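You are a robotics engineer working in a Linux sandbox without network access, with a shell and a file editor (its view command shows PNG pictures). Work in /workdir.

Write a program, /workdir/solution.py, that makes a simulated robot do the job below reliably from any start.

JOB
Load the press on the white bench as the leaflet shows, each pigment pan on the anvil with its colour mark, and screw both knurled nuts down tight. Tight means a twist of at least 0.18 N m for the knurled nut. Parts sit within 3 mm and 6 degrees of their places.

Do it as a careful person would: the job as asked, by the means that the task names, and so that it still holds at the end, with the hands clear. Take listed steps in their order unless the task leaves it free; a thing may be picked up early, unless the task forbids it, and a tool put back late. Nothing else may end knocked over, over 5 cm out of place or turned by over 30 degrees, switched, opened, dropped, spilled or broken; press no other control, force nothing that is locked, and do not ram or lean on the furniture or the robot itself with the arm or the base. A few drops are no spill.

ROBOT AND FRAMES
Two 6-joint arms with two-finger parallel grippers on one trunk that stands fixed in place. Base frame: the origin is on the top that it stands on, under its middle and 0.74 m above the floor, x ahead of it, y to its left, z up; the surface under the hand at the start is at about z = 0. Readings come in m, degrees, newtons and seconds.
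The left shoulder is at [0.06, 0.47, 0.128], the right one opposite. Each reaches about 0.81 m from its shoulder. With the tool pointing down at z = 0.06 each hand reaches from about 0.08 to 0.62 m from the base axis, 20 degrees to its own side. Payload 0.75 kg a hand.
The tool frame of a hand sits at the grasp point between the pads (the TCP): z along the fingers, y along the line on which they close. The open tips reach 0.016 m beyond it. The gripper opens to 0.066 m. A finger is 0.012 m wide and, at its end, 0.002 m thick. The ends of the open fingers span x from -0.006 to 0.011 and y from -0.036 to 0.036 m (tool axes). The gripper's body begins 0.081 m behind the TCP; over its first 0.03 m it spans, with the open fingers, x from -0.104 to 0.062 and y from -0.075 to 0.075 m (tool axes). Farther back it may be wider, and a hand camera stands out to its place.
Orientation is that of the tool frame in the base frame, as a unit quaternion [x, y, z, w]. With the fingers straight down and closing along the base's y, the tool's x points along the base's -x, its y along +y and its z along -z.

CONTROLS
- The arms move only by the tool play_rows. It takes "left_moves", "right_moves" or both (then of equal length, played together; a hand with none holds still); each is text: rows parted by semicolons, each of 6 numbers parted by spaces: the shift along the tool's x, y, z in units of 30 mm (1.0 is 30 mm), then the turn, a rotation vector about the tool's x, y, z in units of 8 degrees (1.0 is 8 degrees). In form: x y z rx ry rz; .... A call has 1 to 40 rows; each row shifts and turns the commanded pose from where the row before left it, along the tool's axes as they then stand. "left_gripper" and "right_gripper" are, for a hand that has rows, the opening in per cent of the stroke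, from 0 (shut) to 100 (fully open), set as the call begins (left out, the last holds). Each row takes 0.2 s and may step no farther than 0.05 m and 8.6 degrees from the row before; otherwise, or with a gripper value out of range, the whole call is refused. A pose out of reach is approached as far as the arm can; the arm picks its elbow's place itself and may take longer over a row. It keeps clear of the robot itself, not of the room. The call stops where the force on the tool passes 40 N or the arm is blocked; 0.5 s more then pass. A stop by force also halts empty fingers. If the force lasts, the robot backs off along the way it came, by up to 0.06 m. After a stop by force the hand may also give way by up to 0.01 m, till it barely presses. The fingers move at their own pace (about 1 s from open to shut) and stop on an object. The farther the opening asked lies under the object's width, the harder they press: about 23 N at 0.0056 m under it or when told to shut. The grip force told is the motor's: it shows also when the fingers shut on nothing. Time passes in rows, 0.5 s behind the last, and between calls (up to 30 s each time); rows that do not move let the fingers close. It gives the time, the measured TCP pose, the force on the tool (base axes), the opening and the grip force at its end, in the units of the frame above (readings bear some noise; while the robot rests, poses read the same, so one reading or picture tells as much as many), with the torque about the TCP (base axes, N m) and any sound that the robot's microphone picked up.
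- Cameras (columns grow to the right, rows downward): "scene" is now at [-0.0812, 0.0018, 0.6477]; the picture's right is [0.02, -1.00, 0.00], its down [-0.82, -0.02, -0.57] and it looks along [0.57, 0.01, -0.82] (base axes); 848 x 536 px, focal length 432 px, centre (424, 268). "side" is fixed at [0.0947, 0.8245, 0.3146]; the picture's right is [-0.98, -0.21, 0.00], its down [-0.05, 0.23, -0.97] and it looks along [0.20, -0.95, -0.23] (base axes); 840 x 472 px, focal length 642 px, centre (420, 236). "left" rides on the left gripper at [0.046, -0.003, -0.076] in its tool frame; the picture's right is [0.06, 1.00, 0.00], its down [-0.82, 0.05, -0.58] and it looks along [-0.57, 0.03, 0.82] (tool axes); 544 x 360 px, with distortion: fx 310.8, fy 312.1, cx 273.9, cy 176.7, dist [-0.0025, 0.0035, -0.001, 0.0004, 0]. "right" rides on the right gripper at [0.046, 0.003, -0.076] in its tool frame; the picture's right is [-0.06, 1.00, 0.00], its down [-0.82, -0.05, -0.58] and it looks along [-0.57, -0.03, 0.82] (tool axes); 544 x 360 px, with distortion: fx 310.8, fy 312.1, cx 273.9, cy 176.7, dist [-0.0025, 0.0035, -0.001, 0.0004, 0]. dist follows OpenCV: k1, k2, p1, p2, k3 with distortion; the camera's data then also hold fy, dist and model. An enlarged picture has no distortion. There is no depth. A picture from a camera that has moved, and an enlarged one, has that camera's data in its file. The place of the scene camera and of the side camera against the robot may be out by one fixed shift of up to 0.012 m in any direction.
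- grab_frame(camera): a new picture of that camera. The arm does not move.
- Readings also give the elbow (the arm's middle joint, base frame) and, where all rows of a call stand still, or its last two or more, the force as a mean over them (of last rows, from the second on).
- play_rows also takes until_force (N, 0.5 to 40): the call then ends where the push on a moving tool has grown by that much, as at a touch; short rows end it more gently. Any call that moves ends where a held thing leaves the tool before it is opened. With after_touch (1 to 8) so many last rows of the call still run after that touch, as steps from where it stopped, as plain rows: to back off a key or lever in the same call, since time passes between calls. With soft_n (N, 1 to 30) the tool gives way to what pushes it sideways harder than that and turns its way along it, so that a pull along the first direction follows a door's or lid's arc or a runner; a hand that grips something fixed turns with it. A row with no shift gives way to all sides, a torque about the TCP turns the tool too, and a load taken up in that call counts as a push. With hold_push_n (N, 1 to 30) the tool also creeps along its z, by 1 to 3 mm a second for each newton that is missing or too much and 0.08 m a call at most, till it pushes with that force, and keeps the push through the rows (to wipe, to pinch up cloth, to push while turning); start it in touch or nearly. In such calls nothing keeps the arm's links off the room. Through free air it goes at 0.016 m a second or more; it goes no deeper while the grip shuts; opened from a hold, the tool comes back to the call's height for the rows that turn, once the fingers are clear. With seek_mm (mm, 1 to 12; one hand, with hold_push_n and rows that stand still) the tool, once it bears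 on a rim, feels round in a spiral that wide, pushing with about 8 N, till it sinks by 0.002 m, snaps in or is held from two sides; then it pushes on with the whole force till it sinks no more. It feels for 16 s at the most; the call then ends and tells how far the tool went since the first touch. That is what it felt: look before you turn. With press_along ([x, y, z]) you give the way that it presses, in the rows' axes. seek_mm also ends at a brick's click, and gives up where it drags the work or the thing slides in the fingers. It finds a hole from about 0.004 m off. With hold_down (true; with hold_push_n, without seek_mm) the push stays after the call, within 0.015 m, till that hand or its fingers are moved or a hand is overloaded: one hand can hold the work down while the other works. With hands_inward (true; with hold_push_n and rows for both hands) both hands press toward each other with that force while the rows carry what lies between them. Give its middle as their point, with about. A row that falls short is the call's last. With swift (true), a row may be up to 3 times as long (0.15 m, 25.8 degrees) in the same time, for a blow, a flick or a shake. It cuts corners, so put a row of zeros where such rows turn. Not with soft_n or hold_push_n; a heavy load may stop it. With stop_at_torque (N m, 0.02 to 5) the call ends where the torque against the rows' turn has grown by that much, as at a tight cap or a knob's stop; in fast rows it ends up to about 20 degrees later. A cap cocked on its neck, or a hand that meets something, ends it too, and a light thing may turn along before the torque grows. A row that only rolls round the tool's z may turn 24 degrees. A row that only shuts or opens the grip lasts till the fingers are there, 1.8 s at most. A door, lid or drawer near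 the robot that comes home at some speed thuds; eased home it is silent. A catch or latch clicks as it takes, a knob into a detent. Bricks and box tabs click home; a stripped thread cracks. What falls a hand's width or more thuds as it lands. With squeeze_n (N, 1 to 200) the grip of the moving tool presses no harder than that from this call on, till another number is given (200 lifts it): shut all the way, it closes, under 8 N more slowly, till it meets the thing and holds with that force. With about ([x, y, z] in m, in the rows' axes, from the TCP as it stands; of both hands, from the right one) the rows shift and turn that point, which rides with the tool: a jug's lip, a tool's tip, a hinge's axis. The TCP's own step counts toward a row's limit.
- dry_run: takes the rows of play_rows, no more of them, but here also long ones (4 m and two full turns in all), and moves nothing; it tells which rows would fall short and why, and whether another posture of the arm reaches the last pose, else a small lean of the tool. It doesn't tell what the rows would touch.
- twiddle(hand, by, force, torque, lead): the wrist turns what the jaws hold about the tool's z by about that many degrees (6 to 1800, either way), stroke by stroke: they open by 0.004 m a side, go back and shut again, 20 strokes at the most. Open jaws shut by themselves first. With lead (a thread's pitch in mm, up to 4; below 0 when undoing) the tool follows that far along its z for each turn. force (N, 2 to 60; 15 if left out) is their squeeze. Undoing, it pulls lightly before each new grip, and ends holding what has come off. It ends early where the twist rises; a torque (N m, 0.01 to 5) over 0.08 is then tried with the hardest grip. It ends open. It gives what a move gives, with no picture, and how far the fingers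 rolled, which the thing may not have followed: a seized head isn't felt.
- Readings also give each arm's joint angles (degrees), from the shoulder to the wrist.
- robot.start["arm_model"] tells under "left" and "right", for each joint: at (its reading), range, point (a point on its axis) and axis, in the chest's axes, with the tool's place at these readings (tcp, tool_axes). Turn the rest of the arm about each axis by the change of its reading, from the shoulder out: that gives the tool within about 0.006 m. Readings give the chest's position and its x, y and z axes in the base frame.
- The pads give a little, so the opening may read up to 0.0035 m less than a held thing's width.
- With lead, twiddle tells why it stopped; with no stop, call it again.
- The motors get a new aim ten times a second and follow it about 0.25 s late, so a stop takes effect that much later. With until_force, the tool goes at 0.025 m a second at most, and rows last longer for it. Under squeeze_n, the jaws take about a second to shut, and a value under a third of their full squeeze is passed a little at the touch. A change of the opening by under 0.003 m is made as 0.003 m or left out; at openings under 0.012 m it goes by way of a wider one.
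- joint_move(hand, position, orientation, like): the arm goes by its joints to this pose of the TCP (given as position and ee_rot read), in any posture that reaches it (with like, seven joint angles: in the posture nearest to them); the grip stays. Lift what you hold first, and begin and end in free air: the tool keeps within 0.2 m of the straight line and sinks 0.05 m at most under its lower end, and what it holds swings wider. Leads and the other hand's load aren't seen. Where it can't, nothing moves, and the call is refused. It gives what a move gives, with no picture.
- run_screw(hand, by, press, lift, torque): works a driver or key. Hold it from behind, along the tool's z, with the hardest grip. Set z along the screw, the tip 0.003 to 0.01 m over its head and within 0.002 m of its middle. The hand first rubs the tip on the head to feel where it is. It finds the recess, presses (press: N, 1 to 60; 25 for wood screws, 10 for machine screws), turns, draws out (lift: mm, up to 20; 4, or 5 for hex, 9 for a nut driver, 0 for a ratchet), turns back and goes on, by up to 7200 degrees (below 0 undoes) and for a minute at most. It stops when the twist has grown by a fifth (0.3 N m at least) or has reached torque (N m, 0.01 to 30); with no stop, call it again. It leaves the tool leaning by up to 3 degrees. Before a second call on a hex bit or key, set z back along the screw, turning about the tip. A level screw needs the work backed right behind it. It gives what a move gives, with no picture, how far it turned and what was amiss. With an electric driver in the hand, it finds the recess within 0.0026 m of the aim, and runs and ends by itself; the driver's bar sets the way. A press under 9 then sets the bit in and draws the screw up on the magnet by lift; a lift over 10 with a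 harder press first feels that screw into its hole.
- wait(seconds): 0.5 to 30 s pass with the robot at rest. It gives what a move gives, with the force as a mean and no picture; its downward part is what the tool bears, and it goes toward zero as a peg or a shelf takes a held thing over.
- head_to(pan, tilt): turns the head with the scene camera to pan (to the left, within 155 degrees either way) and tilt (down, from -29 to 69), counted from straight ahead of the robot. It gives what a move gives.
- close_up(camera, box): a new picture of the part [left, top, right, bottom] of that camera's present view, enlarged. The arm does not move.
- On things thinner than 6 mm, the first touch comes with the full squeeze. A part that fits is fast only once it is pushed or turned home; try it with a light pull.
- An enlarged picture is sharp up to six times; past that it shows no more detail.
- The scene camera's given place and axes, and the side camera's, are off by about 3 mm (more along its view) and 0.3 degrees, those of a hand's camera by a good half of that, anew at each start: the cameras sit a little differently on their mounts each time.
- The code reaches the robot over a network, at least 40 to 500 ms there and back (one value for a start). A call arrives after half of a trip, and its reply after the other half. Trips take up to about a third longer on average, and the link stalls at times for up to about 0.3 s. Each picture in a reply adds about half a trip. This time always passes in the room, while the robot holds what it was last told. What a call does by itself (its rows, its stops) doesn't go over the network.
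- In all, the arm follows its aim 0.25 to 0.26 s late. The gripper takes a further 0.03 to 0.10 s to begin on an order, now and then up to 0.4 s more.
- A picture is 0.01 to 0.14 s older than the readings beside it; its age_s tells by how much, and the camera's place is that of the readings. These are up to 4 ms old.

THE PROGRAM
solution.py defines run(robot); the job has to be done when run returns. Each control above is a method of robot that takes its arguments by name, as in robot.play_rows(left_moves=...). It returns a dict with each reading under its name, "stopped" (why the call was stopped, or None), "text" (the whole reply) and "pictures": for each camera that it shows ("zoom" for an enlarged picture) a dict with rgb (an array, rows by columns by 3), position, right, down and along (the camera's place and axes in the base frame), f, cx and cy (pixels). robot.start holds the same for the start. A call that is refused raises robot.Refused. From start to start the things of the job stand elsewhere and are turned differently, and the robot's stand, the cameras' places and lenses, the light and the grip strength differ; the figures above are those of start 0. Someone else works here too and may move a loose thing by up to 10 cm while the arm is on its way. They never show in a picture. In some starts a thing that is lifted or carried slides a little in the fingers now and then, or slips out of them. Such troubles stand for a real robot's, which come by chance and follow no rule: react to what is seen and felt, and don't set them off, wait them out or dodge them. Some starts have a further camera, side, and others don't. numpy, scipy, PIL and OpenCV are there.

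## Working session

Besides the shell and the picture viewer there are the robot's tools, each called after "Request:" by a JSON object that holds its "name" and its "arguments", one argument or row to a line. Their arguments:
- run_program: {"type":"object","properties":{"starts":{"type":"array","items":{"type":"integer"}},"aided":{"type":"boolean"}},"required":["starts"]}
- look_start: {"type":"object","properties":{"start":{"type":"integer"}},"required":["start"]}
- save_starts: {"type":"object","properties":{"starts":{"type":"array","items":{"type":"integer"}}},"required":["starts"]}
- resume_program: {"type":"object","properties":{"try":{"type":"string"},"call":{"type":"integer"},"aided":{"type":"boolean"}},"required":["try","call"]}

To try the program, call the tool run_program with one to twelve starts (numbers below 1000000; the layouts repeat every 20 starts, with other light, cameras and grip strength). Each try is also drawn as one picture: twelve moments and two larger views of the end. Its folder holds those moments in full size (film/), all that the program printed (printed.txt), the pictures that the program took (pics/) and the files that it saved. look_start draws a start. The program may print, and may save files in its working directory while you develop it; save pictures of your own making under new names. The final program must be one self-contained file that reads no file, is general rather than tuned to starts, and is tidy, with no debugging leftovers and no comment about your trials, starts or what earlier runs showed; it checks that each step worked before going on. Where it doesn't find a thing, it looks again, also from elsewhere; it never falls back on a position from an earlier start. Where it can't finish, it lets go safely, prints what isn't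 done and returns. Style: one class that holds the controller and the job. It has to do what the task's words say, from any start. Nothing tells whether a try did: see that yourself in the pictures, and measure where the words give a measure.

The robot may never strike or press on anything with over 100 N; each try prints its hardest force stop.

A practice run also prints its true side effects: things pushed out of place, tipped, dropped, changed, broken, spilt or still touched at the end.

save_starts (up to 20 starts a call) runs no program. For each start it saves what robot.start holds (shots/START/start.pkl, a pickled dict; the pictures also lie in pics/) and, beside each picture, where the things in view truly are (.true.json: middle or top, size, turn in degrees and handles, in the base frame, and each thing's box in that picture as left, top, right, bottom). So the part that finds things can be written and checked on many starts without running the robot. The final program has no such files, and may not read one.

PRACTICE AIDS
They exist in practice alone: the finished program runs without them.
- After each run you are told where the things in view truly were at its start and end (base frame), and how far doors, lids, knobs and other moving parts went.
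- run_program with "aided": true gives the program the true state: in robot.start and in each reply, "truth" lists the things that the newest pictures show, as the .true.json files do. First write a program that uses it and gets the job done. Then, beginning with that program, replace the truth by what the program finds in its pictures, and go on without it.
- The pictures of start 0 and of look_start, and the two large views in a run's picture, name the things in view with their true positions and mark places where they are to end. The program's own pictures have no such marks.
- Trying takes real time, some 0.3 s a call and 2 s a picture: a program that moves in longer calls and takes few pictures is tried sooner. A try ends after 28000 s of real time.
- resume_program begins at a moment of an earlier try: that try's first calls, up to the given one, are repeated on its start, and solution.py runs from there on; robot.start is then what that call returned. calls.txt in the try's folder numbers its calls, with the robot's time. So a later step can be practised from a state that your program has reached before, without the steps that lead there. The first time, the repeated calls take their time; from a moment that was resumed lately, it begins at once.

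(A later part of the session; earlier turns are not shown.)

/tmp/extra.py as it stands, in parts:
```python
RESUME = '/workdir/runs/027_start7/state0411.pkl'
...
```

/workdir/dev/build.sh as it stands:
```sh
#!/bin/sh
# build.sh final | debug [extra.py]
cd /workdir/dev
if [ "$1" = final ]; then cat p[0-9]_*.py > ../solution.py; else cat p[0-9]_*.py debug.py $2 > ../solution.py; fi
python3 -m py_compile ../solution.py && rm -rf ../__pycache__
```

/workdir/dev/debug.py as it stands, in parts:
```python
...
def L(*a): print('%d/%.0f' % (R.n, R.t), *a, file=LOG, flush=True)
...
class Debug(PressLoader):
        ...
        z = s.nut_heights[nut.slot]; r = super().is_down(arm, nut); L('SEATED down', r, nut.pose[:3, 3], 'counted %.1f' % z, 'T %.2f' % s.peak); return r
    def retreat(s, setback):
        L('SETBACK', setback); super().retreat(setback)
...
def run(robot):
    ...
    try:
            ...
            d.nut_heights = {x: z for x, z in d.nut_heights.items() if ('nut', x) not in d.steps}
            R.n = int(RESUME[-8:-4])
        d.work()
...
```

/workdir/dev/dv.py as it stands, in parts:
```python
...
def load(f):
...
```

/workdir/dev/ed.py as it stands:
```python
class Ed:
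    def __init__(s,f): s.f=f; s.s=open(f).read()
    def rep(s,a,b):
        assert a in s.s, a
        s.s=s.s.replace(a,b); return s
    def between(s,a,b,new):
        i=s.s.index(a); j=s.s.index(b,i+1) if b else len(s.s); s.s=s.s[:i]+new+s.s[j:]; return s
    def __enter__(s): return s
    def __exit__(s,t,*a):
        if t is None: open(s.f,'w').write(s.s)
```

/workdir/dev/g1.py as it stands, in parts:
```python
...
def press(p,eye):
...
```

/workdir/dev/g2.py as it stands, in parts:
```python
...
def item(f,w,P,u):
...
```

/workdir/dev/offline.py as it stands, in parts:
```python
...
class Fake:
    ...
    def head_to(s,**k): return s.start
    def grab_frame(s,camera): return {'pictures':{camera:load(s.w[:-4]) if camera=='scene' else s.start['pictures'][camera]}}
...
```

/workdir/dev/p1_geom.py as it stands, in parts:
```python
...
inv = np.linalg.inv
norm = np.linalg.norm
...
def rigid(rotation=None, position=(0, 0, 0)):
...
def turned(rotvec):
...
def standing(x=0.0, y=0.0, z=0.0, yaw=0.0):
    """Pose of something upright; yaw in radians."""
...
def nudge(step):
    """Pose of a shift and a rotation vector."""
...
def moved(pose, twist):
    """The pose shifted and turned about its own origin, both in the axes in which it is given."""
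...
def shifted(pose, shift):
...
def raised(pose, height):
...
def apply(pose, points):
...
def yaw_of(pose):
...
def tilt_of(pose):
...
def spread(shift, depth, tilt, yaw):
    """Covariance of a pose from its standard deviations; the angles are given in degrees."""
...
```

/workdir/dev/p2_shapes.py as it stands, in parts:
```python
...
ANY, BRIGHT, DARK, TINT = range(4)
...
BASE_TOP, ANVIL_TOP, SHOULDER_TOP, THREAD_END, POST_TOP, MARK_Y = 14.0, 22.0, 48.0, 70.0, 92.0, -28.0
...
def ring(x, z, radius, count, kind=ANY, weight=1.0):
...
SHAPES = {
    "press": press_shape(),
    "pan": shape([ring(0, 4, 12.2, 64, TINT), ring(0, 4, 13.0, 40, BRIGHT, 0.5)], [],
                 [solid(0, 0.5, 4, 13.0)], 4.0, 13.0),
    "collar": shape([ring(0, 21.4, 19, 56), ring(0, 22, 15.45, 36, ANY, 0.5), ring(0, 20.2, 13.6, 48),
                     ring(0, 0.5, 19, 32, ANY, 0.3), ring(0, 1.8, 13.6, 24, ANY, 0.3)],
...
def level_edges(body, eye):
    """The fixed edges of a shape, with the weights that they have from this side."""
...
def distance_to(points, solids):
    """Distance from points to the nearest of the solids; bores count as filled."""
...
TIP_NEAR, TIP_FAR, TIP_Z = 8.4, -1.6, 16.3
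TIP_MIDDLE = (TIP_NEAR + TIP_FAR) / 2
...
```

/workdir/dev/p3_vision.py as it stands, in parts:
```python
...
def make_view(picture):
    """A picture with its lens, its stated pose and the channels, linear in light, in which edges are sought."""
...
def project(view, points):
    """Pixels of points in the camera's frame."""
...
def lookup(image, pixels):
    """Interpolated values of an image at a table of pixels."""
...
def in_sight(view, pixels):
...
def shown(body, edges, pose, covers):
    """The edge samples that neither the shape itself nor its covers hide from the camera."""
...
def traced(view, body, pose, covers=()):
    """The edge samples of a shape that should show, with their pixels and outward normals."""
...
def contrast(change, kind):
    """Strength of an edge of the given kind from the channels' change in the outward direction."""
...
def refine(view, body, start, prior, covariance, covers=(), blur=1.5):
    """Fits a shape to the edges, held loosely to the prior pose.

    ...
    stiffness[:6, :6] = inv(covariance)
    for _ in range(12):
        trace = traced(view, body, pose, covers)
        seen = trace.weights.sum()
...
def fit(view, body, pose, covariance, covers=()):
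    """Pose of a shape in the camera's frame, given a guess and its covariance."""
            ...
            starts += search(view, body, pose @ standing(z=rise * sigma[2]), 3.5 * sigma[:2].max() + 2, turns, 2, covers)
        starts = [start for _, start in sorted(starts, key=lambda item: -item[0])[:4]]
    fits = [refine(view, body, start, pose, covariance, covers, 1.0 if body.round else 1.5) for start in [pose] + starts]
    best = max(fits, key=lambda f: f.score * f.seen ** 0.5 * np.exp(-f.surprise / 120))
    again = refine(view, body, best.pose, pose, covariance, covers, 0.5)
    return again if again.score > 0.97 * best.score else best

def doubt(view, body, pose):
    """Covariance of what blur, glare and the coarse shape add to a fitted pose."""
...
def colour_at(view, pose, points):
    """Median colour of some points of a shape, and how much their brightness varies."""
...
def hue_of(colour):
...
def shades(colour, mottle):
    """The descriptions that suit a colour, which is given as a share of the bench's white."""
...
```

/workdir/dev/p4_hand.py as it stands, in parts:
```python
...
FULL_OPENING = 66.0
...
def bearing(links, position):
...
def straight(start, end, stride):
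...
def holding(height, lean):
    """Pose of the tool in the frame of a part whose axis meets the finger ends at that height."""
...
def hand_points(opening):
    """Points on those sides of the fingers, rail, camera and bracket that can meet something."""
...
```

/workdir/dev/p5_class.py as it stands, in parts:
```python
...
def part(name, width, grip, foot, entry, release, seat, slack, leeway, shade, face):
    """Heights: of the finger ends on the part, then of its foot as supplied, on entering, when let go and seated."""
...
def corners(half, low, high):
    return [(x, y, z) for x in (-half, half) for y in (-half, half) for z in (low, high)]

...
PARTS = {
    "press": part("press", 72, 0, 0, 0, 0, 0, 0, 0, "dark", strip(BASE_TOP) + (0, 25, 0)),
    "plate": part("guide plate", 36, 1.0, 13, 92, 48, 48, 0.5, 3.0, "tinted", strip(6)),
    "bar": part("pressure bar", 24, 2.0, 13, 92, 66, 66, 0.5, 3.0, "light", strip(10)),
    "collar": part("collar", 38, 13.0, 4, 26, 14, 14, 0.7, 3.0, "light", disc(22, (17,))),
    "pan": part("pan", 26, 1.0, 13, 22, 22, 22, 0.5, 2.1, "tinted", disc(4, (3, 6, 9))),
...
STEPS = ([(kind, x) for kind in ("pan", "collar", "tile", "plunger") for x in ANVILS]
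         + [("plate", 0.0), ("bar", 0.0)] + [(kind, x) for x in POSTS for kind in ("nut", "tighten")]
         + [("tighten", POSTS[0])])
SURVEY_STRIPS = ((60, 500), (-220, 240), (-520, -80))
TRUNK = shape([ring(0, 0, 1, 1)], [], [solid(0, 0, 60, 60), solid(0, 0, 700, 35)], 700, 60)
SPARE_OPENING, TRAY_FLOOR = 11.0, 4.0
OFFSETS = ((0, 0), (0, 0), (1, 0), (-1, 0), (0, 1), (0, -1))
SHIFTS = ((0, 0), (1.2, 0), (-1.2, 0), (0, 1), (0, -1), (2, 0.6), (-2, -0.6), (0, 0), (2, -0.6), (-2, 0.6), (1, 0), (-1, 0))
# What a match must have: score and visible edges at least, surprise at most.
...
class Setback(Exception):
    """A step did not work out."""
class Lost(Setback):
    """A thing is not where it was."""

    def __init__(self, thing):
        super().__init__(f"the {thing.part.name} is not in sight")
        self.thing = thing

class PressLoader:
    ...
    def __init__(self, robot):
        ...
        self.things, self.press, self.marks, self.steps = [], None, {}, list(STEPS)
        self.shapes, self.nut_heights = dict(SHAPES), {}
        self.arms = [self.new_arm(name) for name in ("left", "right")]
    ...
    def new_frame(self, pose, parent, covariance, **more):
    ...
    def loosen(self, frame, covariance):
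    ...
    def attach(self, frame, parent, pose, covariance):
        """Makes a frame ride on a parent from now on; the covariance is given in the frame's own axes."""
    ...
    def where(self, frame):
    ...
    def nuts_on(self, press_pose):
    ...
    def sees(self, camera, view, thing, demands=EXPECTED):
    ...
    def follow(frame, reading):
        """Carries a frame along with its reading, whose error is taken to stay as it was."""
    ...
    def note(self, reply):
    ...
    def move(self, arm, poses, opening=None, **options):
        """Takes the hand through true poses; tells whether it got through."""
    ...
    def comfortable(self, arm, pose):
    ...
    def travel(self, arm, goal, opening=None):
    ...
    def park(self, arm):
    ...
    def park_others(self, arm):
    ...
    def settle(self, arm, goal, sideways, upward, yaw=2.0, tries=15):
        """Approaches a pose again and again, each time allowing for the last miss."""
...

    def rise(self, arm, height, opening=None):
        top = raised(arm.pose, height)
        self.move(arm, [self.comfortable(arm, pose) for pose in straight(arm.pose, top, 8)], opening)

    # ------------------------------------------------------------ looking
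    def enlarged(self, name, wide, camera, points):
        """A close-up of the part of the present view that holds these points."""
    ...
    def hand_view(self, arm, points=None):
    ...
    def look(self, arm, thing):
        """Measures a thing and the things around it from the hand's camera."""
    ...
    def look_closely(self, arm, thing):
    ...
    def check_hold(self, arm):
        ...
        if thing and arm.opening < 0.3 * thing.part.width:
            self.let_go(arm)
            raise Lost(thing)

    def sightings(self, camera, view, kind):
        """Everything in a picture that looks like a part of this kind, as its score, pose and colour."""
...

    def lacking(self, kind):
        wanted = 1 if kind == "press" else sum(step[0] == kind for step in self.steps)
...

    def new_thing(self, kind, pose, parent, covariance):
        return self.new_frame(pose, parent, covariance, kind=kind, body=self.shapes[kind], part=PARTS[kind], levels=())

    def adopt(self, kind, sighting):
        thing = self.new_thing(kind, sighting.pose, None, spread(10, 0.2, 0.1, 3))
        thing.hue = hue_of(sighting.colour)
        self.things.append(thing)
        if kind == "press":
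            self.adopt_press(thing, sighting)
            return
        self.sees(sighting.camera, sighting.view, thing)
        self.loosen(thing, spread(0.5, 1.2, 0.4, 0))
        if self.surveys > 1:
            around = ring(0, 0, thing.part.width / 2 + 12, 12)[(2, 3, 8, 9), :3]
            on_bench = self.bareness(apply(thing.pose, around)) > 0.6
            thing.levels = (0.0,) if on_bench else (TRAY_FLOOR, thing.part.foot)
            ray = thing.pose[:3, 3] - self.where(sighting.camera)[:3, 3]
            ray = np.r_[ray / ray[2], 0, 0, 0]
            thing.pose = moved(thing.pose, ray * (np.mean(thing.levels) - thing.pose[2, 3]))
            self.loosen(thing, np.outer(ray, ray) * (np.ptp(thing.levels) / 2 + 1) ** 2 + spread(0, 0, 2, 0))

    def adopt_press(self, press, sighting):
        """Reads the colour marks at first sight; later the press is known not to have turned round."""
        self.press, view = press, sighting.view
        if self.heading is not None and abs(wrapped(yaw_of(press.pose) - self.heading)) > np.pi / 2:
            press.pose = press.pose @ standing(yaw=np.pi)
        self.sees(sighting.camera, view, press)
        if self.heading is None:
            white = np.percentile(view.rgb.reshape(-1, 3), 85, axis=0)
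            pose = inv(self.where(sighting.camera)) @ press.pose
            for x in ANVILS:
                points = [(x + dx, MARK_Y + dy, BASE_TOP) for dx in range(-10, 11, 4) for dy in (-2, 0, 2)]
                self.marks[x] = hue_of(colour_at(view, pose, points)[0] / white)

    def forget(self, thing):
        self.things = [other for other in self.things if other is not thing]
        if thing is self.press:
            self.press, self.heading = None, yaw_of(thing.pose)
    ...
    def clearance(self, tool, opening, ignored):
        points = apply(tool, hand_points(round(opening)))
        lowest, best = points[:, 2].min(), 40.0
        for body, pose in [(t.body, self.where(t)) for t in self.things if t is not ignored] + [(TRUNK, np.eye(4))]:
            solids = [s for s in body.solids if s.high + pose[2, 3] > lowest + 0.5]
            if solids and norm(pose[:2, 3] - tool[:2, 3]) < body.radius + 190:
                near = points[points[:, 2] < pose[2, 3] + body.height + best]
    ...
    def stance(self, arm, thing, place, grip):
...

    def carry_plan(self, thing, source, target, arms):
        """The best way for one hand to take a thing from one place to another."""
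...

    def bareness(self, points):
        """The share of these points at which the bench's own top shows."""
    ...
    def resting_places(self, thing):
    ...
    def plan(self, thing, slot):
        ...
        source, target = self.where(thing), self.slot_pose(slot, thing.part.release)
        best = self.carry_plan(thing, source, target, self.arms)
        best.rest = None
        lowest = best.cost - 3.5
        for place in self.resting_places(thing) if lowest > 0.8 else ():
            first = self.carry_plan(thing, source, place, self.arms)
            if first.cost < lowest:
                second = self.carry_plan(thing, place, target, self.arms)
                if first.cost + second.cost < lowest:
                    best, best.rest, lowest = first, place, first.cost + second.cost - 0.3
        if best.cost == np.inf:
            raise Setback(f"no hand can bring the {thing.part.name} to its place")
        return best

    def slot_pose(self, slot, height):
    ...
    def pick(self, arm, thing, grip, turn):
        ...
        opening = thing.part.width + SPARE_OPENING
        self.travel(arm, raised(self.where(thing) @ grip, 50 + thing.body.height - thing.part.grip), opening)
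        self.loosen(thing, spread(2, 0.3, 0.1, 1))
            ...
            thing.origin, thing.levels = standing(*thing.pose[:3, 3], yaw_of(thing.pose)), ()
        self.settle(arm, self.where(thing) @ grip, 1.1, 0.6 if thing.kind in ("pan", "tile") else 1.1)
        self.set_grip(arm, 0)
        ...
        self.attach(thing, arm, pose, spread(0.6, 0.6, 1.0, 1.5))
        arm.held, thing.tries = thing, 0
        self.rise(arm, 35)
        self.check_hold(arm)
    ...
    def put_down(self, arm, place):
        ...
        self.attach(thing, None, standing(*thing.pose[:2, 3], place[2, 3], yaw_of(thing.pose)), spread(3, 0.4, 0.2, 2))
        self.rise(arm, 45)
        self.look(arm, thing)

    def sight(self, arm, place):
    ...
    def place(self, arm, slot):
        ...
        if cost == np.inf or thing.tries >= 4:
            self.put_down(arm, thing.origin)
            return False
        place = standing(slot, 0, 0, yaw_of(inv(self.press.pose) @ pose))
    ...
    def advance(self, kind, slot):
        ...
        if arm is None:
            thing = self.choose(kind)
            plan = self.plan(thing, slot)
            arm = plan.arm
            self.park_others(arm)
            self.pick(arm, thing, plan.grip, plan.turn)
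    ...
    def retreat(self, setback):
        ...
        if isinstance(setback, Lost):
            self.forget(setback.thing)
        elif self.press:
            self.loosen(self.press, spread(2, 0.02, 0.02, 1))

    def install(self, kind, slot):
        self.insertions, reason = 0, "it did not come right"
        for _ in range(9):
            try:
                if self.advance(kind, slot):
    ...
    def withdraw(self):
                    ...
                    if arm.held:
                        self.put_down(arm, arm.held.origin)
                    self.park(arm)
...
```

View /tmp/m.png

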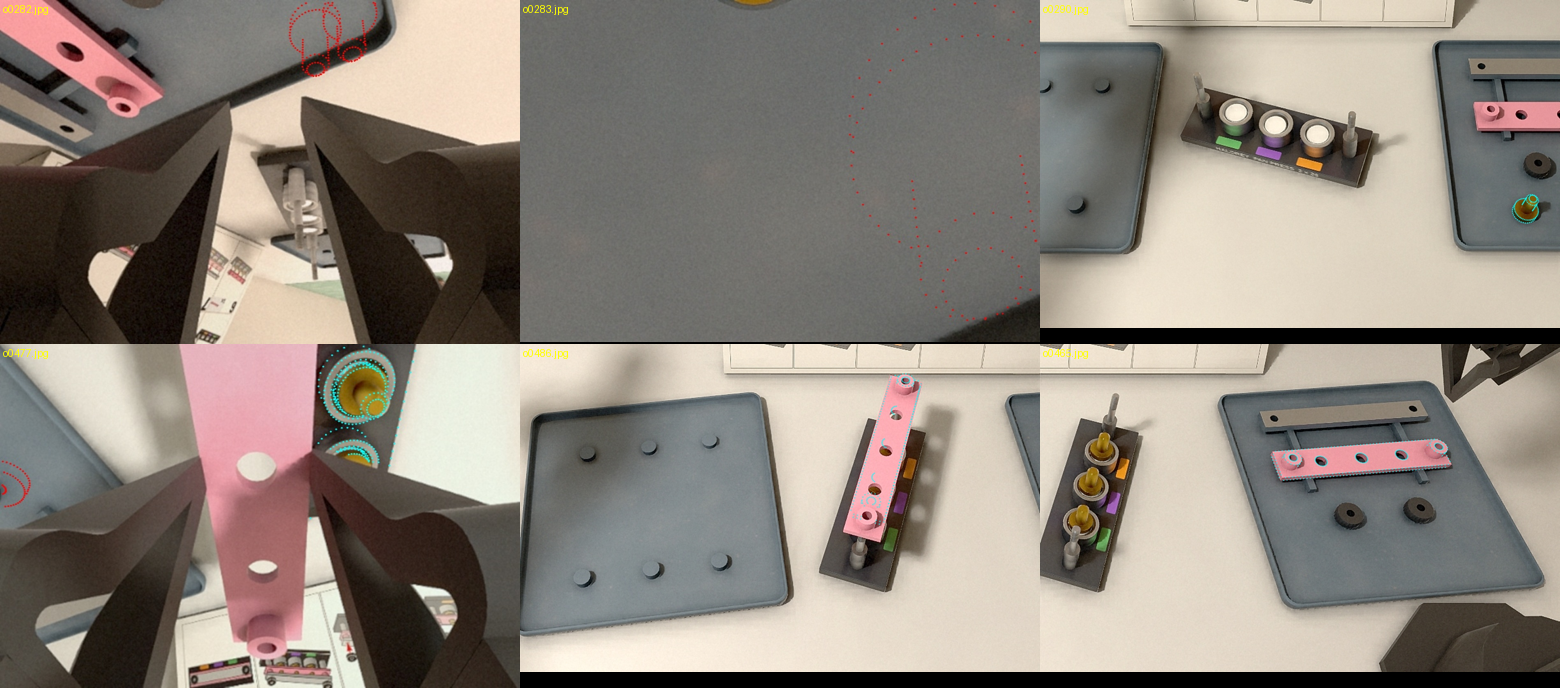

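```bash
cd /workdir/dev && cp -r /workdir/dev /tmp/dev_032 && python3 - <<'E'
from ed import Ed
with Ed('p3_vision.py') as e:
    e.between('def search(','def fit(','''def voter(view, plane, cell, half, rim):
    """A function that gives the support of edge samples for each shift, in cells, along a plane."""
    steps = np.arange(-half - rim, half + rim + 1) * cell
    grid = np.stack(np.meshgrid(steps, steps, [0.0]), -1)[:, :, 0]
    blur = 0.5 * cell * view.focal[0] / max(norm(plane[:3, 3]), 60)
    smooth, gains = cv2.GaussianBlur(view.channels, (0, 0), blur), 1 / cv2.GaussianBlur(1 / view.gain, (0, 0), 2 * blur)

    @cache
    def slopes(level):
        points = apply(plane, grid + (0, 0, level))
        pixels = project(view, points)
        flat, visible = lookup(smooth, pixels), in_sight(view, pixels) & (points[..., 2] > 15)
        gain = lookup(gains, pixels) * visible[..., None]
        return [cv2.Sobel(flat, -1, *axis, scale=0.125) * gain for axis in ((1, 0), (0, 1))]

    @cache
    def support(level, kind, sector):
        (gx, gy), a, b = slopes(level), cos(sector * np.pi / 12), sin(sector * np.pi / 12)
        strength = np.maximum(contrast(a * gx + b * gy, kind) - 0.7 * contrast(a * gy - b * gx, ANY), 0)
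        return strength / (strength + 6)

    def vote(points, outward, kinds, weights):
        votes = np.zeros((2 * half + 1, 2 * half + 1), np.float32)
        cells = np.clip(np.round(points[:, :2] / cell).astype(int) + rim, 0, 2 * rim)
        sectors = np.round(np.arctan2(outward[:, 1], outward[:, 0]) * 12 / np.pi).astype(int)
        for (x, y), sector, (level, kind, weight) in zip(cells, sectors, np.c_[points[:, 2], kinds, weights].tolist()):
            layer = support(round(level), int(kind), sector % (12 if kind == ANY else 24))
            votes += weight * layer[y:y + len(votes), x:x + len(votes)]
        return cv2.GaussianBlur(votes, (0, 0), 0.7) - 0.6 * cv2.GaussianBlur(votes, (0, 0), 4)

    return vote


def peaks_of(votes, count):
    peaks = np.argwhere((votes >= cv2.dilate(votes, np.ones((7, 7)))) & (votes > 0))
    return peaks[np.argsort(-votes[tuple(peaks.T)])[:count]]


def search(view, body, pose, radius, turns, count, covers=()):
    """The best supported poses of a shape that is slid and turned in its own plane, with their support."""
    cell = (1.0 if body.round else 1.6) * (1.0 if radius < 60 else 1.4)
    half = int(radius / cell) + 1
    vote = voter(view, pose, cell, half, int(body.radius / cell) + 2)
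    edges = shown(body, level_edges(body, inv(pose)[:3, 3]), pose, covers)
    edges = edges[::max(1, len(edges) // 110)]
    best, best_turn = np.zeros((2, 2 * half + 1, 2 * half + 1), np.float32)
    for turn in turns:
        spin = standing(yaw=turn)
        votes = vote(apply(spin, edges[:, :3]), apply(spin, edges[:, 6:9]), edges[:, 9], edges[:, 10])
        best_turn[votes > best] = turn
        best = np.maximum(best, votes)
    return [(best[y, x], pose @ standing((x - half) * cell, (y - half) * cell, 0, best_turn[y, x]))
            for y, x in peaks_of(best, count)]


def rummage(view, body, poses, radius, count):
    """The best supported places of a shape that is slid across the picture from any of these poses on one ray."""
    cell, origin = 1.0 if body.round else 1.6, np.mean([pose[:3, 3] for pose in poses], 0)
    half, found = int(radius / cell) + 1, []
    vote = voter(view, rigid(None, origin), cell, half, int(1.5 * np.hypot(body.radius, body.height) / cell))
    for pose in poses:
        trace = traced(view, body, pose)
        points = np.pad((trace.pixels - project(view, origin)) * origin[2] / view.focal, ((0, 0), (0, 1)))
        votes = vote(points, trace.normals, trace.kinds, trace.weights / np.sqrt(trace.weights.sum() + 1))
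        found += [(votes[y, x], shifted(pose, np.r_[x - half, y - half, 0] * cell * pose[2, 3] / origin[2]))
                  for y, x in peaks_of(votes, count)]
    return sorted(found, key=lambda item: -item[0])


''')
E
cat > t9.py <<'E'
# hunt test on a picture: t9.py pic kind x y yaw
from dv import *
f,kind=sys.argv[1:3]; x,y,yaw=map(float,sys.argv[3:6]); v=make_view(load(f)); body=SHAPES[kind]; eye=v.pose; t=time.time()
if body.round: A=[np.eye(4)]+[standing(yaw=a)@nudge([0,0,0,0,tl,0]) for tl,c in ((0.45,6),(1.45,18)) for a in np.arange(c)*2*np.pi/c]
else: A=[standing(yaw=np.radians(yaw+a))@nudge([0,0,0,0,p,0]) for a in np.arange(-40,41,2.5) for p in (0,.2,-.2,.4,-.4)]
c=np.array([x,y,45.]); ray=(eye[:3,3]-c)/norm(eye[:3,3]-c)
P=[inv(eye)@shifted(a,c+ray*d) for a in A for d in np.linspace(-80,80,3 if body.round else 9)]
r=rummage(v,body,P,90,2); print(len(P),time.time()-t)
for s,p in r[:8]:
    for _ in range(3): m=refine(v,body,p,p,spread(15,15,8,4)); p=m.pose
    w=eye@p; print('%.2f %.2f/%d'%(s,m.score,m.seen),w[:3,3],'tilt %.0f yaw %.0f'%(tilt_of(w),np.degrees(yaw_of(w))))
print(time.time()-t)
E
ls ../runs/032_start1/pics | tail -8; python3 t9.py $(ls ../runs/032_start1/pics/*zoom*.png | tail -2 | head -1 | sed 's/.png//') plate 290 -90 160
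```

```text
531_scene.json
531_scene.png
532_zoom.json
532_zoom.png
533_zoom.json
533_zoom.png
534_zoom.json
534_zoom.png
1485 6.331434011459351
7.80 0.86/293 [291.08 -98.22  88.05] tilt 1 yaw 163
7.09 0.86/293 [291.16 -98.24  87.93] tilt 1 yaw 163
7.02 0.86/293 [291.16 -98.24  87.94] tilt 1 yaw 163
6.46 0.86/293 [291.12 -98.23  87.98] tilt 1 yaw 163
6.13 0.86/293 [291.15 -98.24  87.95] tilt 1 yaw 163
6.06 0.86/293 [290.97 -98.18  88.21] tilt 1 yaw 163
6.00 0.86/293 [291.13 -98.24  87.97] tilt 1 yaw 163
5.88 0.86/293 [291.   -98.2   88.16] tilt 1 yaw 163
6.770410060882568
```

```bash
cd /workdir/dev && python3 - <<'E'
from ed import Ed
with Ed('p3_vision.py') as e:
    e.rep('''        starts = [start for _, start in sorted(starts, key=lambda item: -item[0])[:4]]
''','''        starts = [start for _, start in sorted(starts, key=lambda item: -item[0])[:4]]
        if body.round and pose[2, 3] > 50 and pose[:3, 2] @ pose[:3, 3] > -0.6 * norm(pose[:3, 3]):
            starts += [start for _, start in rummage(view, body, [pose], 3.5 * sigma[:3].max() + 2, 2)]
''')
    e.rep('''def doubt(''','''def attitudes(body, heading):
    """The ways in which a part may lie after a fall."""
    if body.round:
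        slants = [(0, 0)] + [(yaw, tilt) for tilt, step in ((25, 60), (83, 20)) for yaw in range(0, 360, step)]
    else:
        slants = product(np.degrees(heading) + np.arange(-40, 41, 2.5), (0, 12, -12, 24, -24))
    return [standing(yaw=np.radians(yaw)) @ rigid(turned([0, np.radians(tilt), 0])) for yaw, tilt in slants]


def doubt(''')
with Ed('p5_class.py') as e:
    e.rep("self.shapes, self.nut_heights = dict(SHAPES), {}","self.shapes, self.nut_heights, self.lost = dict(SHAPES), {}, {}")
    e.rep('''    def rise(self, arm, height, opening=None):
        top = raised(arm.pose, height)
        self.move(arm, [self.comfortable(arm, pose) for pose in straight(arm.pose, top, 8)], opening)
''','''    def rise(self, arm, height):
        """Lifts what the hand holds, or draws the empty hand back along its fingers."""
        top = raised(arm.pose, height) if arm.held else arm.pose @ standing(z=-height)
        self.move(arm, [self.comfortable(arm, pose) for pose in straight(arm.pose, top, 8)])
''')
    e.between('    def sightings(','    def lacking(','''    def flat_guesses(self, eye, view, kind):
        """Where in a picture a part of this kind may be standing on the bench or in a tray."""
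        body = self.shapes[kind]
        ray = eye[:3, :3] @ np.r_[(view.size / 2 - view.centre) / view.focal, 1]
        middle = eye[:3, 3] - ray * eye[2, 3] / ray[2]
        turns = (0,) if body.round else np.radians(np.arange(0, 360 if kind == "press" else 180, 2.5))
        plane = inv(eye) @ standing(middle[0], middle[1], PARTS[kind].foot)
        return [pose for _, pose in search(view, body, plane, 290, turns, 7 if body.round else 2)]

    def fallen_guesses(self, eye, view, kind):
        """Where a lost part may be lying near its last known place, perhaps on something and aslant."""
        if kind not in self.lost:
            return []
        body, centre = SHAPES[kind], np.r_[self.lost[kind][:2, 3], 45]
        if (np.abs(project(view, apply(inv(eye), centre)) / view.size - 0.5) > 0.4).any():
            return []
        steps = np.outer(np.linspace(-0.12, 0.12, 3 if body.round else 9), eye[:3, 3] - centre)
        poses = [inv(eye) @ shifted(attitude, centre + step)
                 for attitude in attitudes(body, yaw_of(self.lost[kind])) for step in steps]
        found = []
        for _, pose in rummage(view, body, poses, 100, 4):
            if sum(norm((pose - other)[:2, 3]) < 15 for other in found) < 4 and len(found) < 24:
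                found.append(pose)
        return found

    def sightings(self, camera, view, kind):
        """Everything in a picture that looks like a part of this kind, as its score, pose and colour."""
        body, expected, eye = self.shapes[kind], PARTS[kind], self.where(camera)
        white = np.percentile(view.rgb.reshape(-1, 3), 85, axis=0)
        found = []
        for fallen, guesses in ((False, self.flat_guesses), (True, self.fallen_guesses)):
            for pose in guesses(eye, view, kind):
                for _ in range(2 + fallen):
                    covers = self.nuts_on(pose) if kind == "press" else ()
                    match = refine(view, body, pose, pose, spread(15, 15, 8, 4) if fallen else spread(3, 5, 1, 3), covers)
                    pose = match.pose
                colour, mottle = colour_at(view, pose, expected.face)
                whole = match.seen / shown(body, level_edges(body, inv(pose)[:3, 3]), pose, covers)[:, 10].sum()
                suits = body is not SHAPES[kind] or expected.shade in shades(colour / white, mottle)
                pose = eye @ pose
                if not fallen:
                    ray = pose[:3, 3] - eye[:3, 3]
                    pose = standing(*(eye[:3, 3] + ray * (expected.foot - eye[2, 3]) / ray[2]), yaw_of(pose))
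                if match.score > 0.45 and whole > 0.7 and suits and -20 < pose[2, 3] < POST_TOP + 25:
                    found.append(Record(score=match.score * min(whole, 1) - 0.04 * fallen, pose=pose, fallen=fallen,
                                        colour=colour / white, view=view, camera=camera))
        return found

    def overlook(self, place):
        """Takes the nearer free hand to where it has a good view of a place, and tells which one that is."""
        arm = min(self.arms, key=lambda a: (a.held is not None, norm(place[:2, 3] - a.links.shoulder[:2])))
        self.park_others(arm)
        above = standing(*place[:2, 3], POST_TOP + 40, bearing(arm.links, place[:3, 3]))
        self.travel(arm, above @ standing(-20) @ holding(0, 0), FULL_OPENING)
        return arm

    def viewpoints(self):
        """Sets of pictures of the bench: first from the head, then from the hands."""
        for arm in self.arms:
            self.park(arm)
        for pan, tilt in ((0, 58), (8, 63)):
            self.note(self.robot.head_to(pan=pan, tilt=tilt))
            wide = make_view(self.robot.grab_frame(camera="scene")["pictures"]["scene"])
            self.follow(self.head, wide.pose)
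            self.bench = Record(view=wide, eye=self.head.pose)
            regions = [[(x, y, 10) for x in (90, 520) for y in ys] for ys in SURVEY_STRIPS]
            regions += [corners(140, 0, 90) + place[:3, 3] * (1, 1, 0) for place in self.lost.values()]
            yield [(self.head, self.enlarged("scene", wide, self.head, region)) for region in regions]
        for place in list(self.lost.values()):
            arm = self.overlook(place)
            yield [(arm.camera, self.hand_view(arm))]
        for arm in [arm for arm in self.arms if not arm.held]:
            side = np.sign(arm.links.shoulder[1])
            self.park_others(arm)
            for x, y in ((230, 330), (230, 150), (120, 230), (200, 20)):
                self.travel(arm, standing(x, y * side, 190, -0.3 * side) @ holding(0, -10), FULL_OPENING)
                yield [(arm.camera, self.hand_view(arm))]

    def is_over(self, thing, kind, pose):
        """Whether a part at this pose would be within the outline of a thing."""
        points = apply(pose, [(0, 0, 0)] if SHAPES[kind].round else [(x, 0, 0) for x in (-70, 0, 70)])
        local = apply(inv(self.where(thing)), points)
        local[:, 2] = thing.body.solids[0].low + 1
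        return distance_to(local, thing.body.solids).max() < 3

    def is_known(self, kind, sighting):
        """Whether what was sighted must be something that is known already."""
        if not sighting.fallen:
            return any(self.is_over(thing, kind, sighting.pose) for thing in self.things)
        places = [self.where(thing) for thing in self.things if thing.kind == kind]
        places += [self.slot_pose(slot, PARTS[kind].seat) for each, slot in set(STEPS) - set(self.steps) if each == kind]
        middle, eye = (0, 0, SHAPES[kind].height / 2), self.where(sighting.camera)[:3, 3]
        ray = apply(sighting.pose, middle) - eye
        return any(norm(np.cross(apply(place, middle) - eye, ray)) < 13 * norm(ray) for place in places)

    def survey(self, needed):
        """Finds the press and all parts that are not known; a part of the needed kind must be among them."""
        self.surveys += 1
        for pictures in self.viewpoints():
            for kind in filter(self.lacking, PARTS):
                found = [each for camera, view in pictures for each in self.sightings(camera, view, kind)]
                for each in sorted(found, key=lambda s: -s.score):
                    if self.press is not None or kind == "press":
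                        if self.lacking(kind) and not self.is_known(kind, each):
                            self.adopt(kind, each)
            if not any(self.lacking(kind) for kind in PARTS):
                return
        for kind in filter(self.lacking, ("press", needed)):
            if kind == "pan" or all(thing.kind != kind for thing in self.things):
                raise Setback(f"a {PARTS[kind].name} is not to be found")

''')
    e.between('    def new_thing(','    def adopt_press(','''    def new_thing(self, kind, pose, parent, covariance):
        return self.new_frame(pose, parent, covariance, kind=kind, body=self.shapes[kind], part=PARTS[kind],
                              origin=None, grounded=False, stray=False)

    def adopt(self, kind, sighting):
        self.lost.pop(kind, None)
        thing = self.new_thing(kind, sighting.pose, None, spread(10, 10, 8, 3) if sighting.fallen else spread(10, 0.2, 0.1, 3))
        thing.hue, thing.stray, thing.grounded = hue_of(sighting.colour), self.surveys > 1, self.surveys == 1
        self.things.append(thing)
        if kind == "press":
            self.adopt_press(thing, sighting)
            return
        self.sees(sighting.camera, sighting.view, thing)
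        self.loosen(thing, spread(0.5, 1.2, 0.4, 0))
        if thing.stray:
            ray = thing.pose[:3, 3] - self.where(sighting.camera)[:3, 3]
            ray = np.r_[ray / norm(ray), 0, 0, 0]
            self.loosen(thing, np.outer(ray, ray) * 9 ** 2 + spread(0, 0, 4, 0))

    def inspect(self, thing):
        """Finds out from close by how a part lies that has fallen or been moved."""
        arm = self.overlook(thing.pose)
        self.look(arm, thing)
        self.look_closely(arm, thing)
        thing.grounded = (tilt_of(thing.pose) < (8 if thing.body.round else 2.5) and thing.pose[2, 3] < 18
                          and not self.is_over(self.press, thing.kind, thing.pose))

    def level_out(self, arm, thing):
        """A round stray that stands upright must be on the bench, in a tray, or on one of its stands."""
        around = ring(0, 0, thing.part.width / 2 + 12, 12)[:, :3]
        levels = (0.0,) if self.bareness(apply(thing.pose, around)) > 0.6 else (0.0, TRAY_FLOOR, thing.part.foot)
        level = min(levels, key=lambda z: abs(z - thing.pose[2, 3]))
        if abs(level - thing.pose[2, 3]) < 4:
            self.attach(thing, None, standing(*thing.pose[:2, 3], level, yaw_of(thing.pose)), spread(2, 0.6, 0.3, 1))
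            self.look_closely(arm, thing)

''')
    e.rep('''        lowest, best = points[:, 2].min(), 40.0
''','''        lowest, best = points[:, 2].min(), 40.0
        if points[hand_points(round(opening))[:, 2] < -20, 2].min() < 12:
            return 0.0
''')
    e.between('    def carry_plan(','    def bareness(','''    def carry_plan(self, thing, source, target):
        """The best way for one hand to take a thing from one place to another."""
        best = Record(cost=np.inf)
        height, depth, leans = thing.part.grip + (thing.kind == "pan" and thing.parent is not None), 0, LEANS
        if tilt_of(source) > LYING:
            height, depth, leans = 0.58 * thing.body.height, 4, STEEP_LEANS
        for lean, arm in product(leans, self.arms):
            cost, grip = (lean / 14) ** 2 + 0.2 * (lean < 0), holding(height, lean) @ standing(z=depth)
            if cost < best.cost:
                cost += self.stance(arm, thing, target, grip)[0]
            if cost < best.cost:
                more, pose = self.stance(arm, thing, source, grip)
                if cost + more < best.cost:
                    best = Record(cost=cost + more, arm=arm, grip=grip, turn=yaw_of(inv(source) @ pose))
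        return best

''')
    e.rep('''        best = self.carry_plan(thing, source, target, self.arms)
''','''        best = self.carry_plan(thing, source, target) if tilt_of(source) <= LYING else Record(cost=np.inf)
''')
    e.rep("self.carry_plan(thing, source, place, self.arms)","self.carry_plan(thing, source, place)")
    e.rep("self.carry_plan(thing, place, target, self.arms)","self.carry_plan(thing, place, target)")
    e.rep('''        if best.cost == np.inf:
            raise Setback(f"no hand can bring the {thing.part.name} to its place")
''','''        if best.cost == np.inf:
            raise Lost(thing, "lies where no hand can take it to its place")
''')
    e.rep('''    def __init__(self, thing):
        super().__init__(f"the {thing.part.name} is not in sight")
''','''    def __init__(self, thing, what="is not in sight"):
        super().__init__(f"the {thing.part.name} {what}")
''')
    e.rep('"""A thing is not where it was."""','"""A thing has to be found anew."""')
    e.between('        self.travel(arm, raised(self.where(thing) @ grip, 50','        self.settle(arm, self.where(thing) @ grip, 1.1','''        top = apply(self.where(thing), thing.body.edges[:, :3])[:, 2].max()
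        above = top - (self.where(thing) @ grip @ standing(TIP_MIDDLE, 0, TIP_Z))[2, 3] + 7
        self.travel(arm, self.where(thing) @ grip @ standing(z=-43 - above), opening)
        self.loosen(thing, spread(2, 0.3, 0.1, 1))
        self.look(arm, thing)
        self.settle(arm, raised(self.where(thing) @ grip, 12 if thing.kind == "plunger" else above), 1.5, 2.0)
        self.look_closely(arm, thing)
        if thing.stray and thing.grounded and thing.body.round:
            self.level_out(arm, thing)
        if thing.grounded:
            thing.origin = standing(*thing.pose[:3, 3], yaw_of(thing.pose))
''')
    e.rep("        arm.held, thing.tries = thing, 0\n","        arm.held, thing.tries, thing.grounded, thing.stray = thing, 0, False, False\n")
    e.rep('''            self.let_go(arm)
            raise Lost(thing)
''','''            self.let_go(arm)
            raise Lost(thing, "has slipped out of the fingers")
''')
    e.rep('''        self.rise(arm, 45)
        self.look(arm, thing)
''','''        thing.grounded = True
        self.rise(arm, 45)
        self.look(arm, thing)

    def put_back(self, arm):
        places = self.resting_places(arm.held) if arm.held.origin is None else [arm.held.origin]
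        if not places:
            raise Setback(f"there is no room for the {arm.held.part.name}")
        self.put_down(arm, places[0])
''')
    e.rep("            self.put_down(arm, thing.origin)\n","            self.put_back(arm)\n")
    e.rep("self.put_down(arm, arm.held.origin)","self.put_back(arm)")
    e.rep('''            thing = self.choose(kind)
''','''            thing = self.choose(kind)
            if thing.stray:
                self.inspect(thing)
''')
    e.rep('''            self.forget(setback.thing)
''','''            self.forget(setback.thing)
            if self.press is not None:
                self.lost[setback.thing.kind] = self.where(setback.thing)
''')
    e.rep("SPARE_OPENING, TRAY_FLOOR = 11.0, 4.0\n","SPARE_OPENING, TRAY_FLOOR = 11.0, 4.0\nLEANS, STEEP_LEANS, LYING = (0, 8, -8, 16, -16, 24, -24), (32, -32, 40, -40, 48, -48), 45.0\n")
    e.rep("        for _ in range(9):\n","        for _ in range(12):\n")
    e.rep('''    return [(x, y, z) for x in (-half, half) for y in (-half, half) for z in (low, high)]''','''    return np.array(list(product((-half, half), (-half, half), (low, high))))''')
E
grep -n "levels\|self.rise(" p5_class.py debug.py
```

```text
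p5_class.py:566:        levels = (0.0,) if self.bareness(apply(thing.pose, around)) > 0.6 else (0.0, TRAY_FLOOR, thing.part.foot)
p5_class.py:567:        level = min(levels, key=lambda z: abs(z - thing.pose[2, 3]))
p5_class.py:708:        self.rise(arm, 35)
p5_class.py:731:        self.rise(arm, 45)
p5_class.py:811:            self.rise(arm, 25)
p5_class.py:980:                self.rise(arm, 30)
debug.py:71:        finally: L('found' if not old else 'NOTE found', [(t.kind, s.where(t)[:3, 3].round().astype(int).tolist(), t.levels) for t in s.things if not any(t is o for o in old)])
```

```bash
cd /workdir/dev && python3 - <<'E'
from ed import Ed
with Ed('p5_class.py') as e:
    e.rep('''                    if self.press is not None or kind == "press":
                        if self.lacking(kind) and not self.is_known(kind, each):
                            self.adopt(kind, each)
''','''                    if self.lacking(kind) and not self.is_known(kind, each):
                        self.adopt(kind, each)
''')
    e.rep("        if kind not in self.lost:\n","        if kind not in self.lost or self.press is None:\n")
    e.rep('''            if self.press is not None:
                self.lost[''','''            if setback.thing.kind != "press":
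                self.lost[''')
with Ed('debug.py') as e:
    e.rep("t.levels) for","round(tilt_of(t.pose))) for")
    e.rep("    def retreat(s, setback):","""    def inspect(s, thing):
        super().inspect(thing); L('NOTE lies', thing.kind, thing.pose[:3, 3].round(), 'tilt %.0f' % tilt_of(thing.pose), 'on press', (inv(s.press.pose) @ thing.pose)[:2, 3].round(), thing.grounded)
    def retreat(s, setback):""")
    e.rep("            R.n = int(RESUME","""            d.__dict__.setdefault('lost', {})
            for t in d.things: t.__dict__.setdefault('origin', None); t.__dict__.setdefault('stray', False); t.__dict__.setdefault('grounded', True)
            R.n = int(RESUME""")
E
cat > drop.py <<'E'

import random
_play = Debug.play
def play(s, arm, commands, opening=None, **o):
    key = len(s.steps); st = s.__dict__.setdefault('drops', {})
    if arm.held and arm.held.kind in DROP and opening is None:
        if key not in st: st[key] = random.Random(hash((key, round(float(s.press.pose[0, 3]))))).randint(*DROP_ROWS)
        k = st[key]
        if k >= 0:
            if k < len(commands) - 2:
                st[key] = -1
                if k: _play(s, arm, commands[:k], None, **o)
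                p = s.where(arm.held)
                L('NOTE drop', arm.held.kind, p[:3, 3].round(), 'on press', (inv(s.press.pose) @ p)[:2, 3].round())
                _play(s, arm, commands[k:k + 2], arm.opening + 14)
                _play(s, arm, [raised(arm.reading, 15), raised(arm.reading, 30)] + [raised(arm.reading, 30)] * 2)
                _play(s, arm, [arm.command] * 5, 0)
                arm.command, arm.bias = arm.reading, np.zeros(6)
                return False
            st[key] = max(k - len(commands), 0)
    return _play(s, arm, commands, opening, **o)
Debug.play = play
_install = Debug.install
def install(s, kind, slot):
    bad = s.__dict__.setdefault('bad', set())
    if kind == 'tighten' or (slot in bad and kind != 'plate' and kind != 'bar'): return
    try: _install(s, kind, slot)
    except Setback as e:
        L('NOTE GAVE UP', e); bad.add(slot); s.lost.clear()
        if kind in ('plate', 'bar') or any(a.held for a in s.arms): raise
Debug.install = install
E
echo "DROP = ('collar','tile','plunger','plate','bar','nut'); DROP_ROWS = (8, 70)" > /tmp/extra.py; cat drop.py >> /tmp/extra.py; sed -i 's/for _ in range(12):\n            try/XX/' p5_class.py; ./build.sh debug /tmp/extra.py; sed -i '/def install(self, kind, slot)/,/raise Setback(reason)/s/range(12)/range(5)/' ../solution.py; grep -n "range(5)" ../solution.py
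```

```text
1668:        for _ in range(5):
```

Request:
{"name": "run_program", "arguments": {
  "starts": [2,5]
}}

```text
start 2: the program ran to its end; ended at 1614 s after 778 calls; force stops 0; side effects: none; picture: runs/033_start2/film.png
truly, at the start (base frame, m): three pan press middle [0.31, 0.037, 0.046], turned -107.0 degrees; pan of loose green pigment middle [0.222, 0.252, 0.015], turned -90.0 degrees; die collar middle [0.302, 0.395, 0.015], turned -90.0 degrees; pressing tile middle [0.382, 0.395, 0.014], turned -90.0 degrees; brass plunger middle [0.215, -0.234, 0.021], turned -90.0 degrees; pan of loose purple pigment middle [0.222, 0.396, 0.015], turned -90.0 degrees; die collar middle [0.302, 0.323, 0.015], turned -90.0 degrees; pressing tile middle [0.382, 0.323, 0.014], turned -90.0 degrees; brass plunger middle [0.215, -0.294, 0.021], turned -90.0 degrees; pan of loose orange pigment middle [0.222, 0.324, 0.015], turned -90.0 degrees; die collar middle [0.302, 0.251, 0.015], turned -90.0 degrees; pressing tile middle [0.382, 0.251, 0.014], turned -90.0 degrees; brass plunger middle [0.215, -0.354, 0.021], turned -90.0 degrees; guide plate middle [0.332, -0.294, 0.022], turned -90.0 degrees; pressure bar middle [0.4, -0.294, 0.018], turned -90.0 degrees; knurled nut middle [0.268, -0.254, 0.012], turned -90.0 degrees
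truly, at the end (base frame, m): three pan press middle [0.31, 0.037, 0.046], turned -107.0 degrees; pan of loose green pigment middle [0.324, 0.083, 0.024], turned -152.0 degrees; die collar middle [0.296, -0.009, 0.025], turned -176.0 degrees; pressing tile middle [0.295, -0.009, 0.029], turned 164.0 degrees; brass plunger middle [0.324, 0.082, 0.049], turned -109.0 degrees; pan of loose purple pigment middle [0.311, 0.037, 0.024], turned -150.0 degrees; die collar middle [0.311, 0.037, 0.025], turned -32.0 degrees; pressing tile middle [0.311, 0.037, 0.03], turned -110.0 degrees; brass plunger middle [0.224, -0.114, 0.01], turned 21.0 degrees; pan of loose orange pigment middle [0.296, -0.009, 0.024], turned 177.0 degrees; die collar middle [0.324, 0.083, 0.025], turned -127.0 degrees; pressing tile middle [0.323, 0.083, 0.029], turned -153.0 degrees; brass plunger middle [0.296, -0.01, 0.049], turned -46.0 degrees; guide plate middle [0.15, -0.007, 0.009], turned -90.0 degrees; pressure bar middle [0.4, -0.294, 0.018], turned -90.0 degrees; knurled nut middle [0.268, -0.254, 0.012], turned -90.0 degrees
Not finished (the left hand is held up). Still to do: guide plate, pressure bar, knurled nut, tightening, knurled nut, tightening, tightening

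start 5: the program ran to its end; ended at 1137 s after 538 calls; force stops 0; side effects: none; picture: runs/033_start5/film.png
truly, at the start (base frame, m): three pan press middle [0.22, 0.0, 0.046], turned -17.0 degrees; pan of loose green pigment middle [0.266, 0.186, 0.015], turned -88.0 degrees; die collar middle [0.342, 0.332, 0.015], turned -88.0 degrees; pressing tile middle [0.422, 0.335, 0.014], turned -88.0 degrees; brass plunger middle [0.262, -0.19, 0.021], turned -90.0 degrees; pan of loose purple pigment middle [0.262, 0.33, 0.015], turned -88.0 degrees; die collar middle [0.344, 0.26, 0.015], turned -88.0 degrees; pressing tile middle [0.424, 0.263, 0.014], turned -88.0 degrees; brass plunger middle [0.262, -0.25, 0.021], turned -90.0 degrees; pan of loose orange pigment middle [0.264, 0.258, 0.015], turned -88.0 degrees; die collar middle [0.346, 0.188, 0.015], turned -88.0 degrees; pressing tile middle [0.426, 0.191, 0.014], turned -88.0 degrees; brass plunger middle [0.262, -0.31, 0.021], turned -90.0 degrees; guide plate middle [0.379, -0.25, 0.022], turned -90.0 degrees; pressure bar middle [0.447, -0.25, 0.018], turned -90.0 degrees; knurled nut middle [0.315, -0.21, 0.012], turned -90.0 degrees
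truly, at the end (base frame, m): three pan press middle [0.22, 0.0, 0.046], turned -17.0 degrees; pan of loose green pigment middle [0.174, 0.014, 0.024], turned -60.0 degrees; die collar middle [0.266, -0.014, 0.025], turned -74.0 degrees; pressing tile middle [0.266, -0.013, 0.029], turned 10.0 degrees; brass plunger middle [0.192, -0.118, 0.01], turned -34.0 degrees; pan of loose purple pigment middle [0.221, -0.001, 0.024], turned -97.0 degrees; die collar middle [0.22, 0.0, 0.025], turned -3.0 degrees; pressing tile middle [0.22, -0.001, 0.029], turned -25.0 degrees; brass plunger middle [0.221, -0.001, 0.049], turned -75.0 degrees; pan of loose orange pigment middle [0.266, -0.013, 0.024], turned -75.0 degrees; die collar middle [0.174, 0.014, 0.025], turned -59.0 degrees; pressing tile middle [0.174, 0.014, 0.03], turned -64.0 degrees; brass plunger middle [0.267, -0.014, 0.049], turned -136.0 degrees; guide plate middle [0.2, -0.073, 0.01], turned 163.0 degrees; pressure bar middle [0.447, -0.25, 0.018], turned -90.0 degrees; knurled nut middle [0.315, -0.21, 0.012], turned -90.0 degrees
Not finished (the guide plate has not found both posts). Still to do: guide plate, pressure bar, knurled nut, tightening, knurled nut, tightening, tightening
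```

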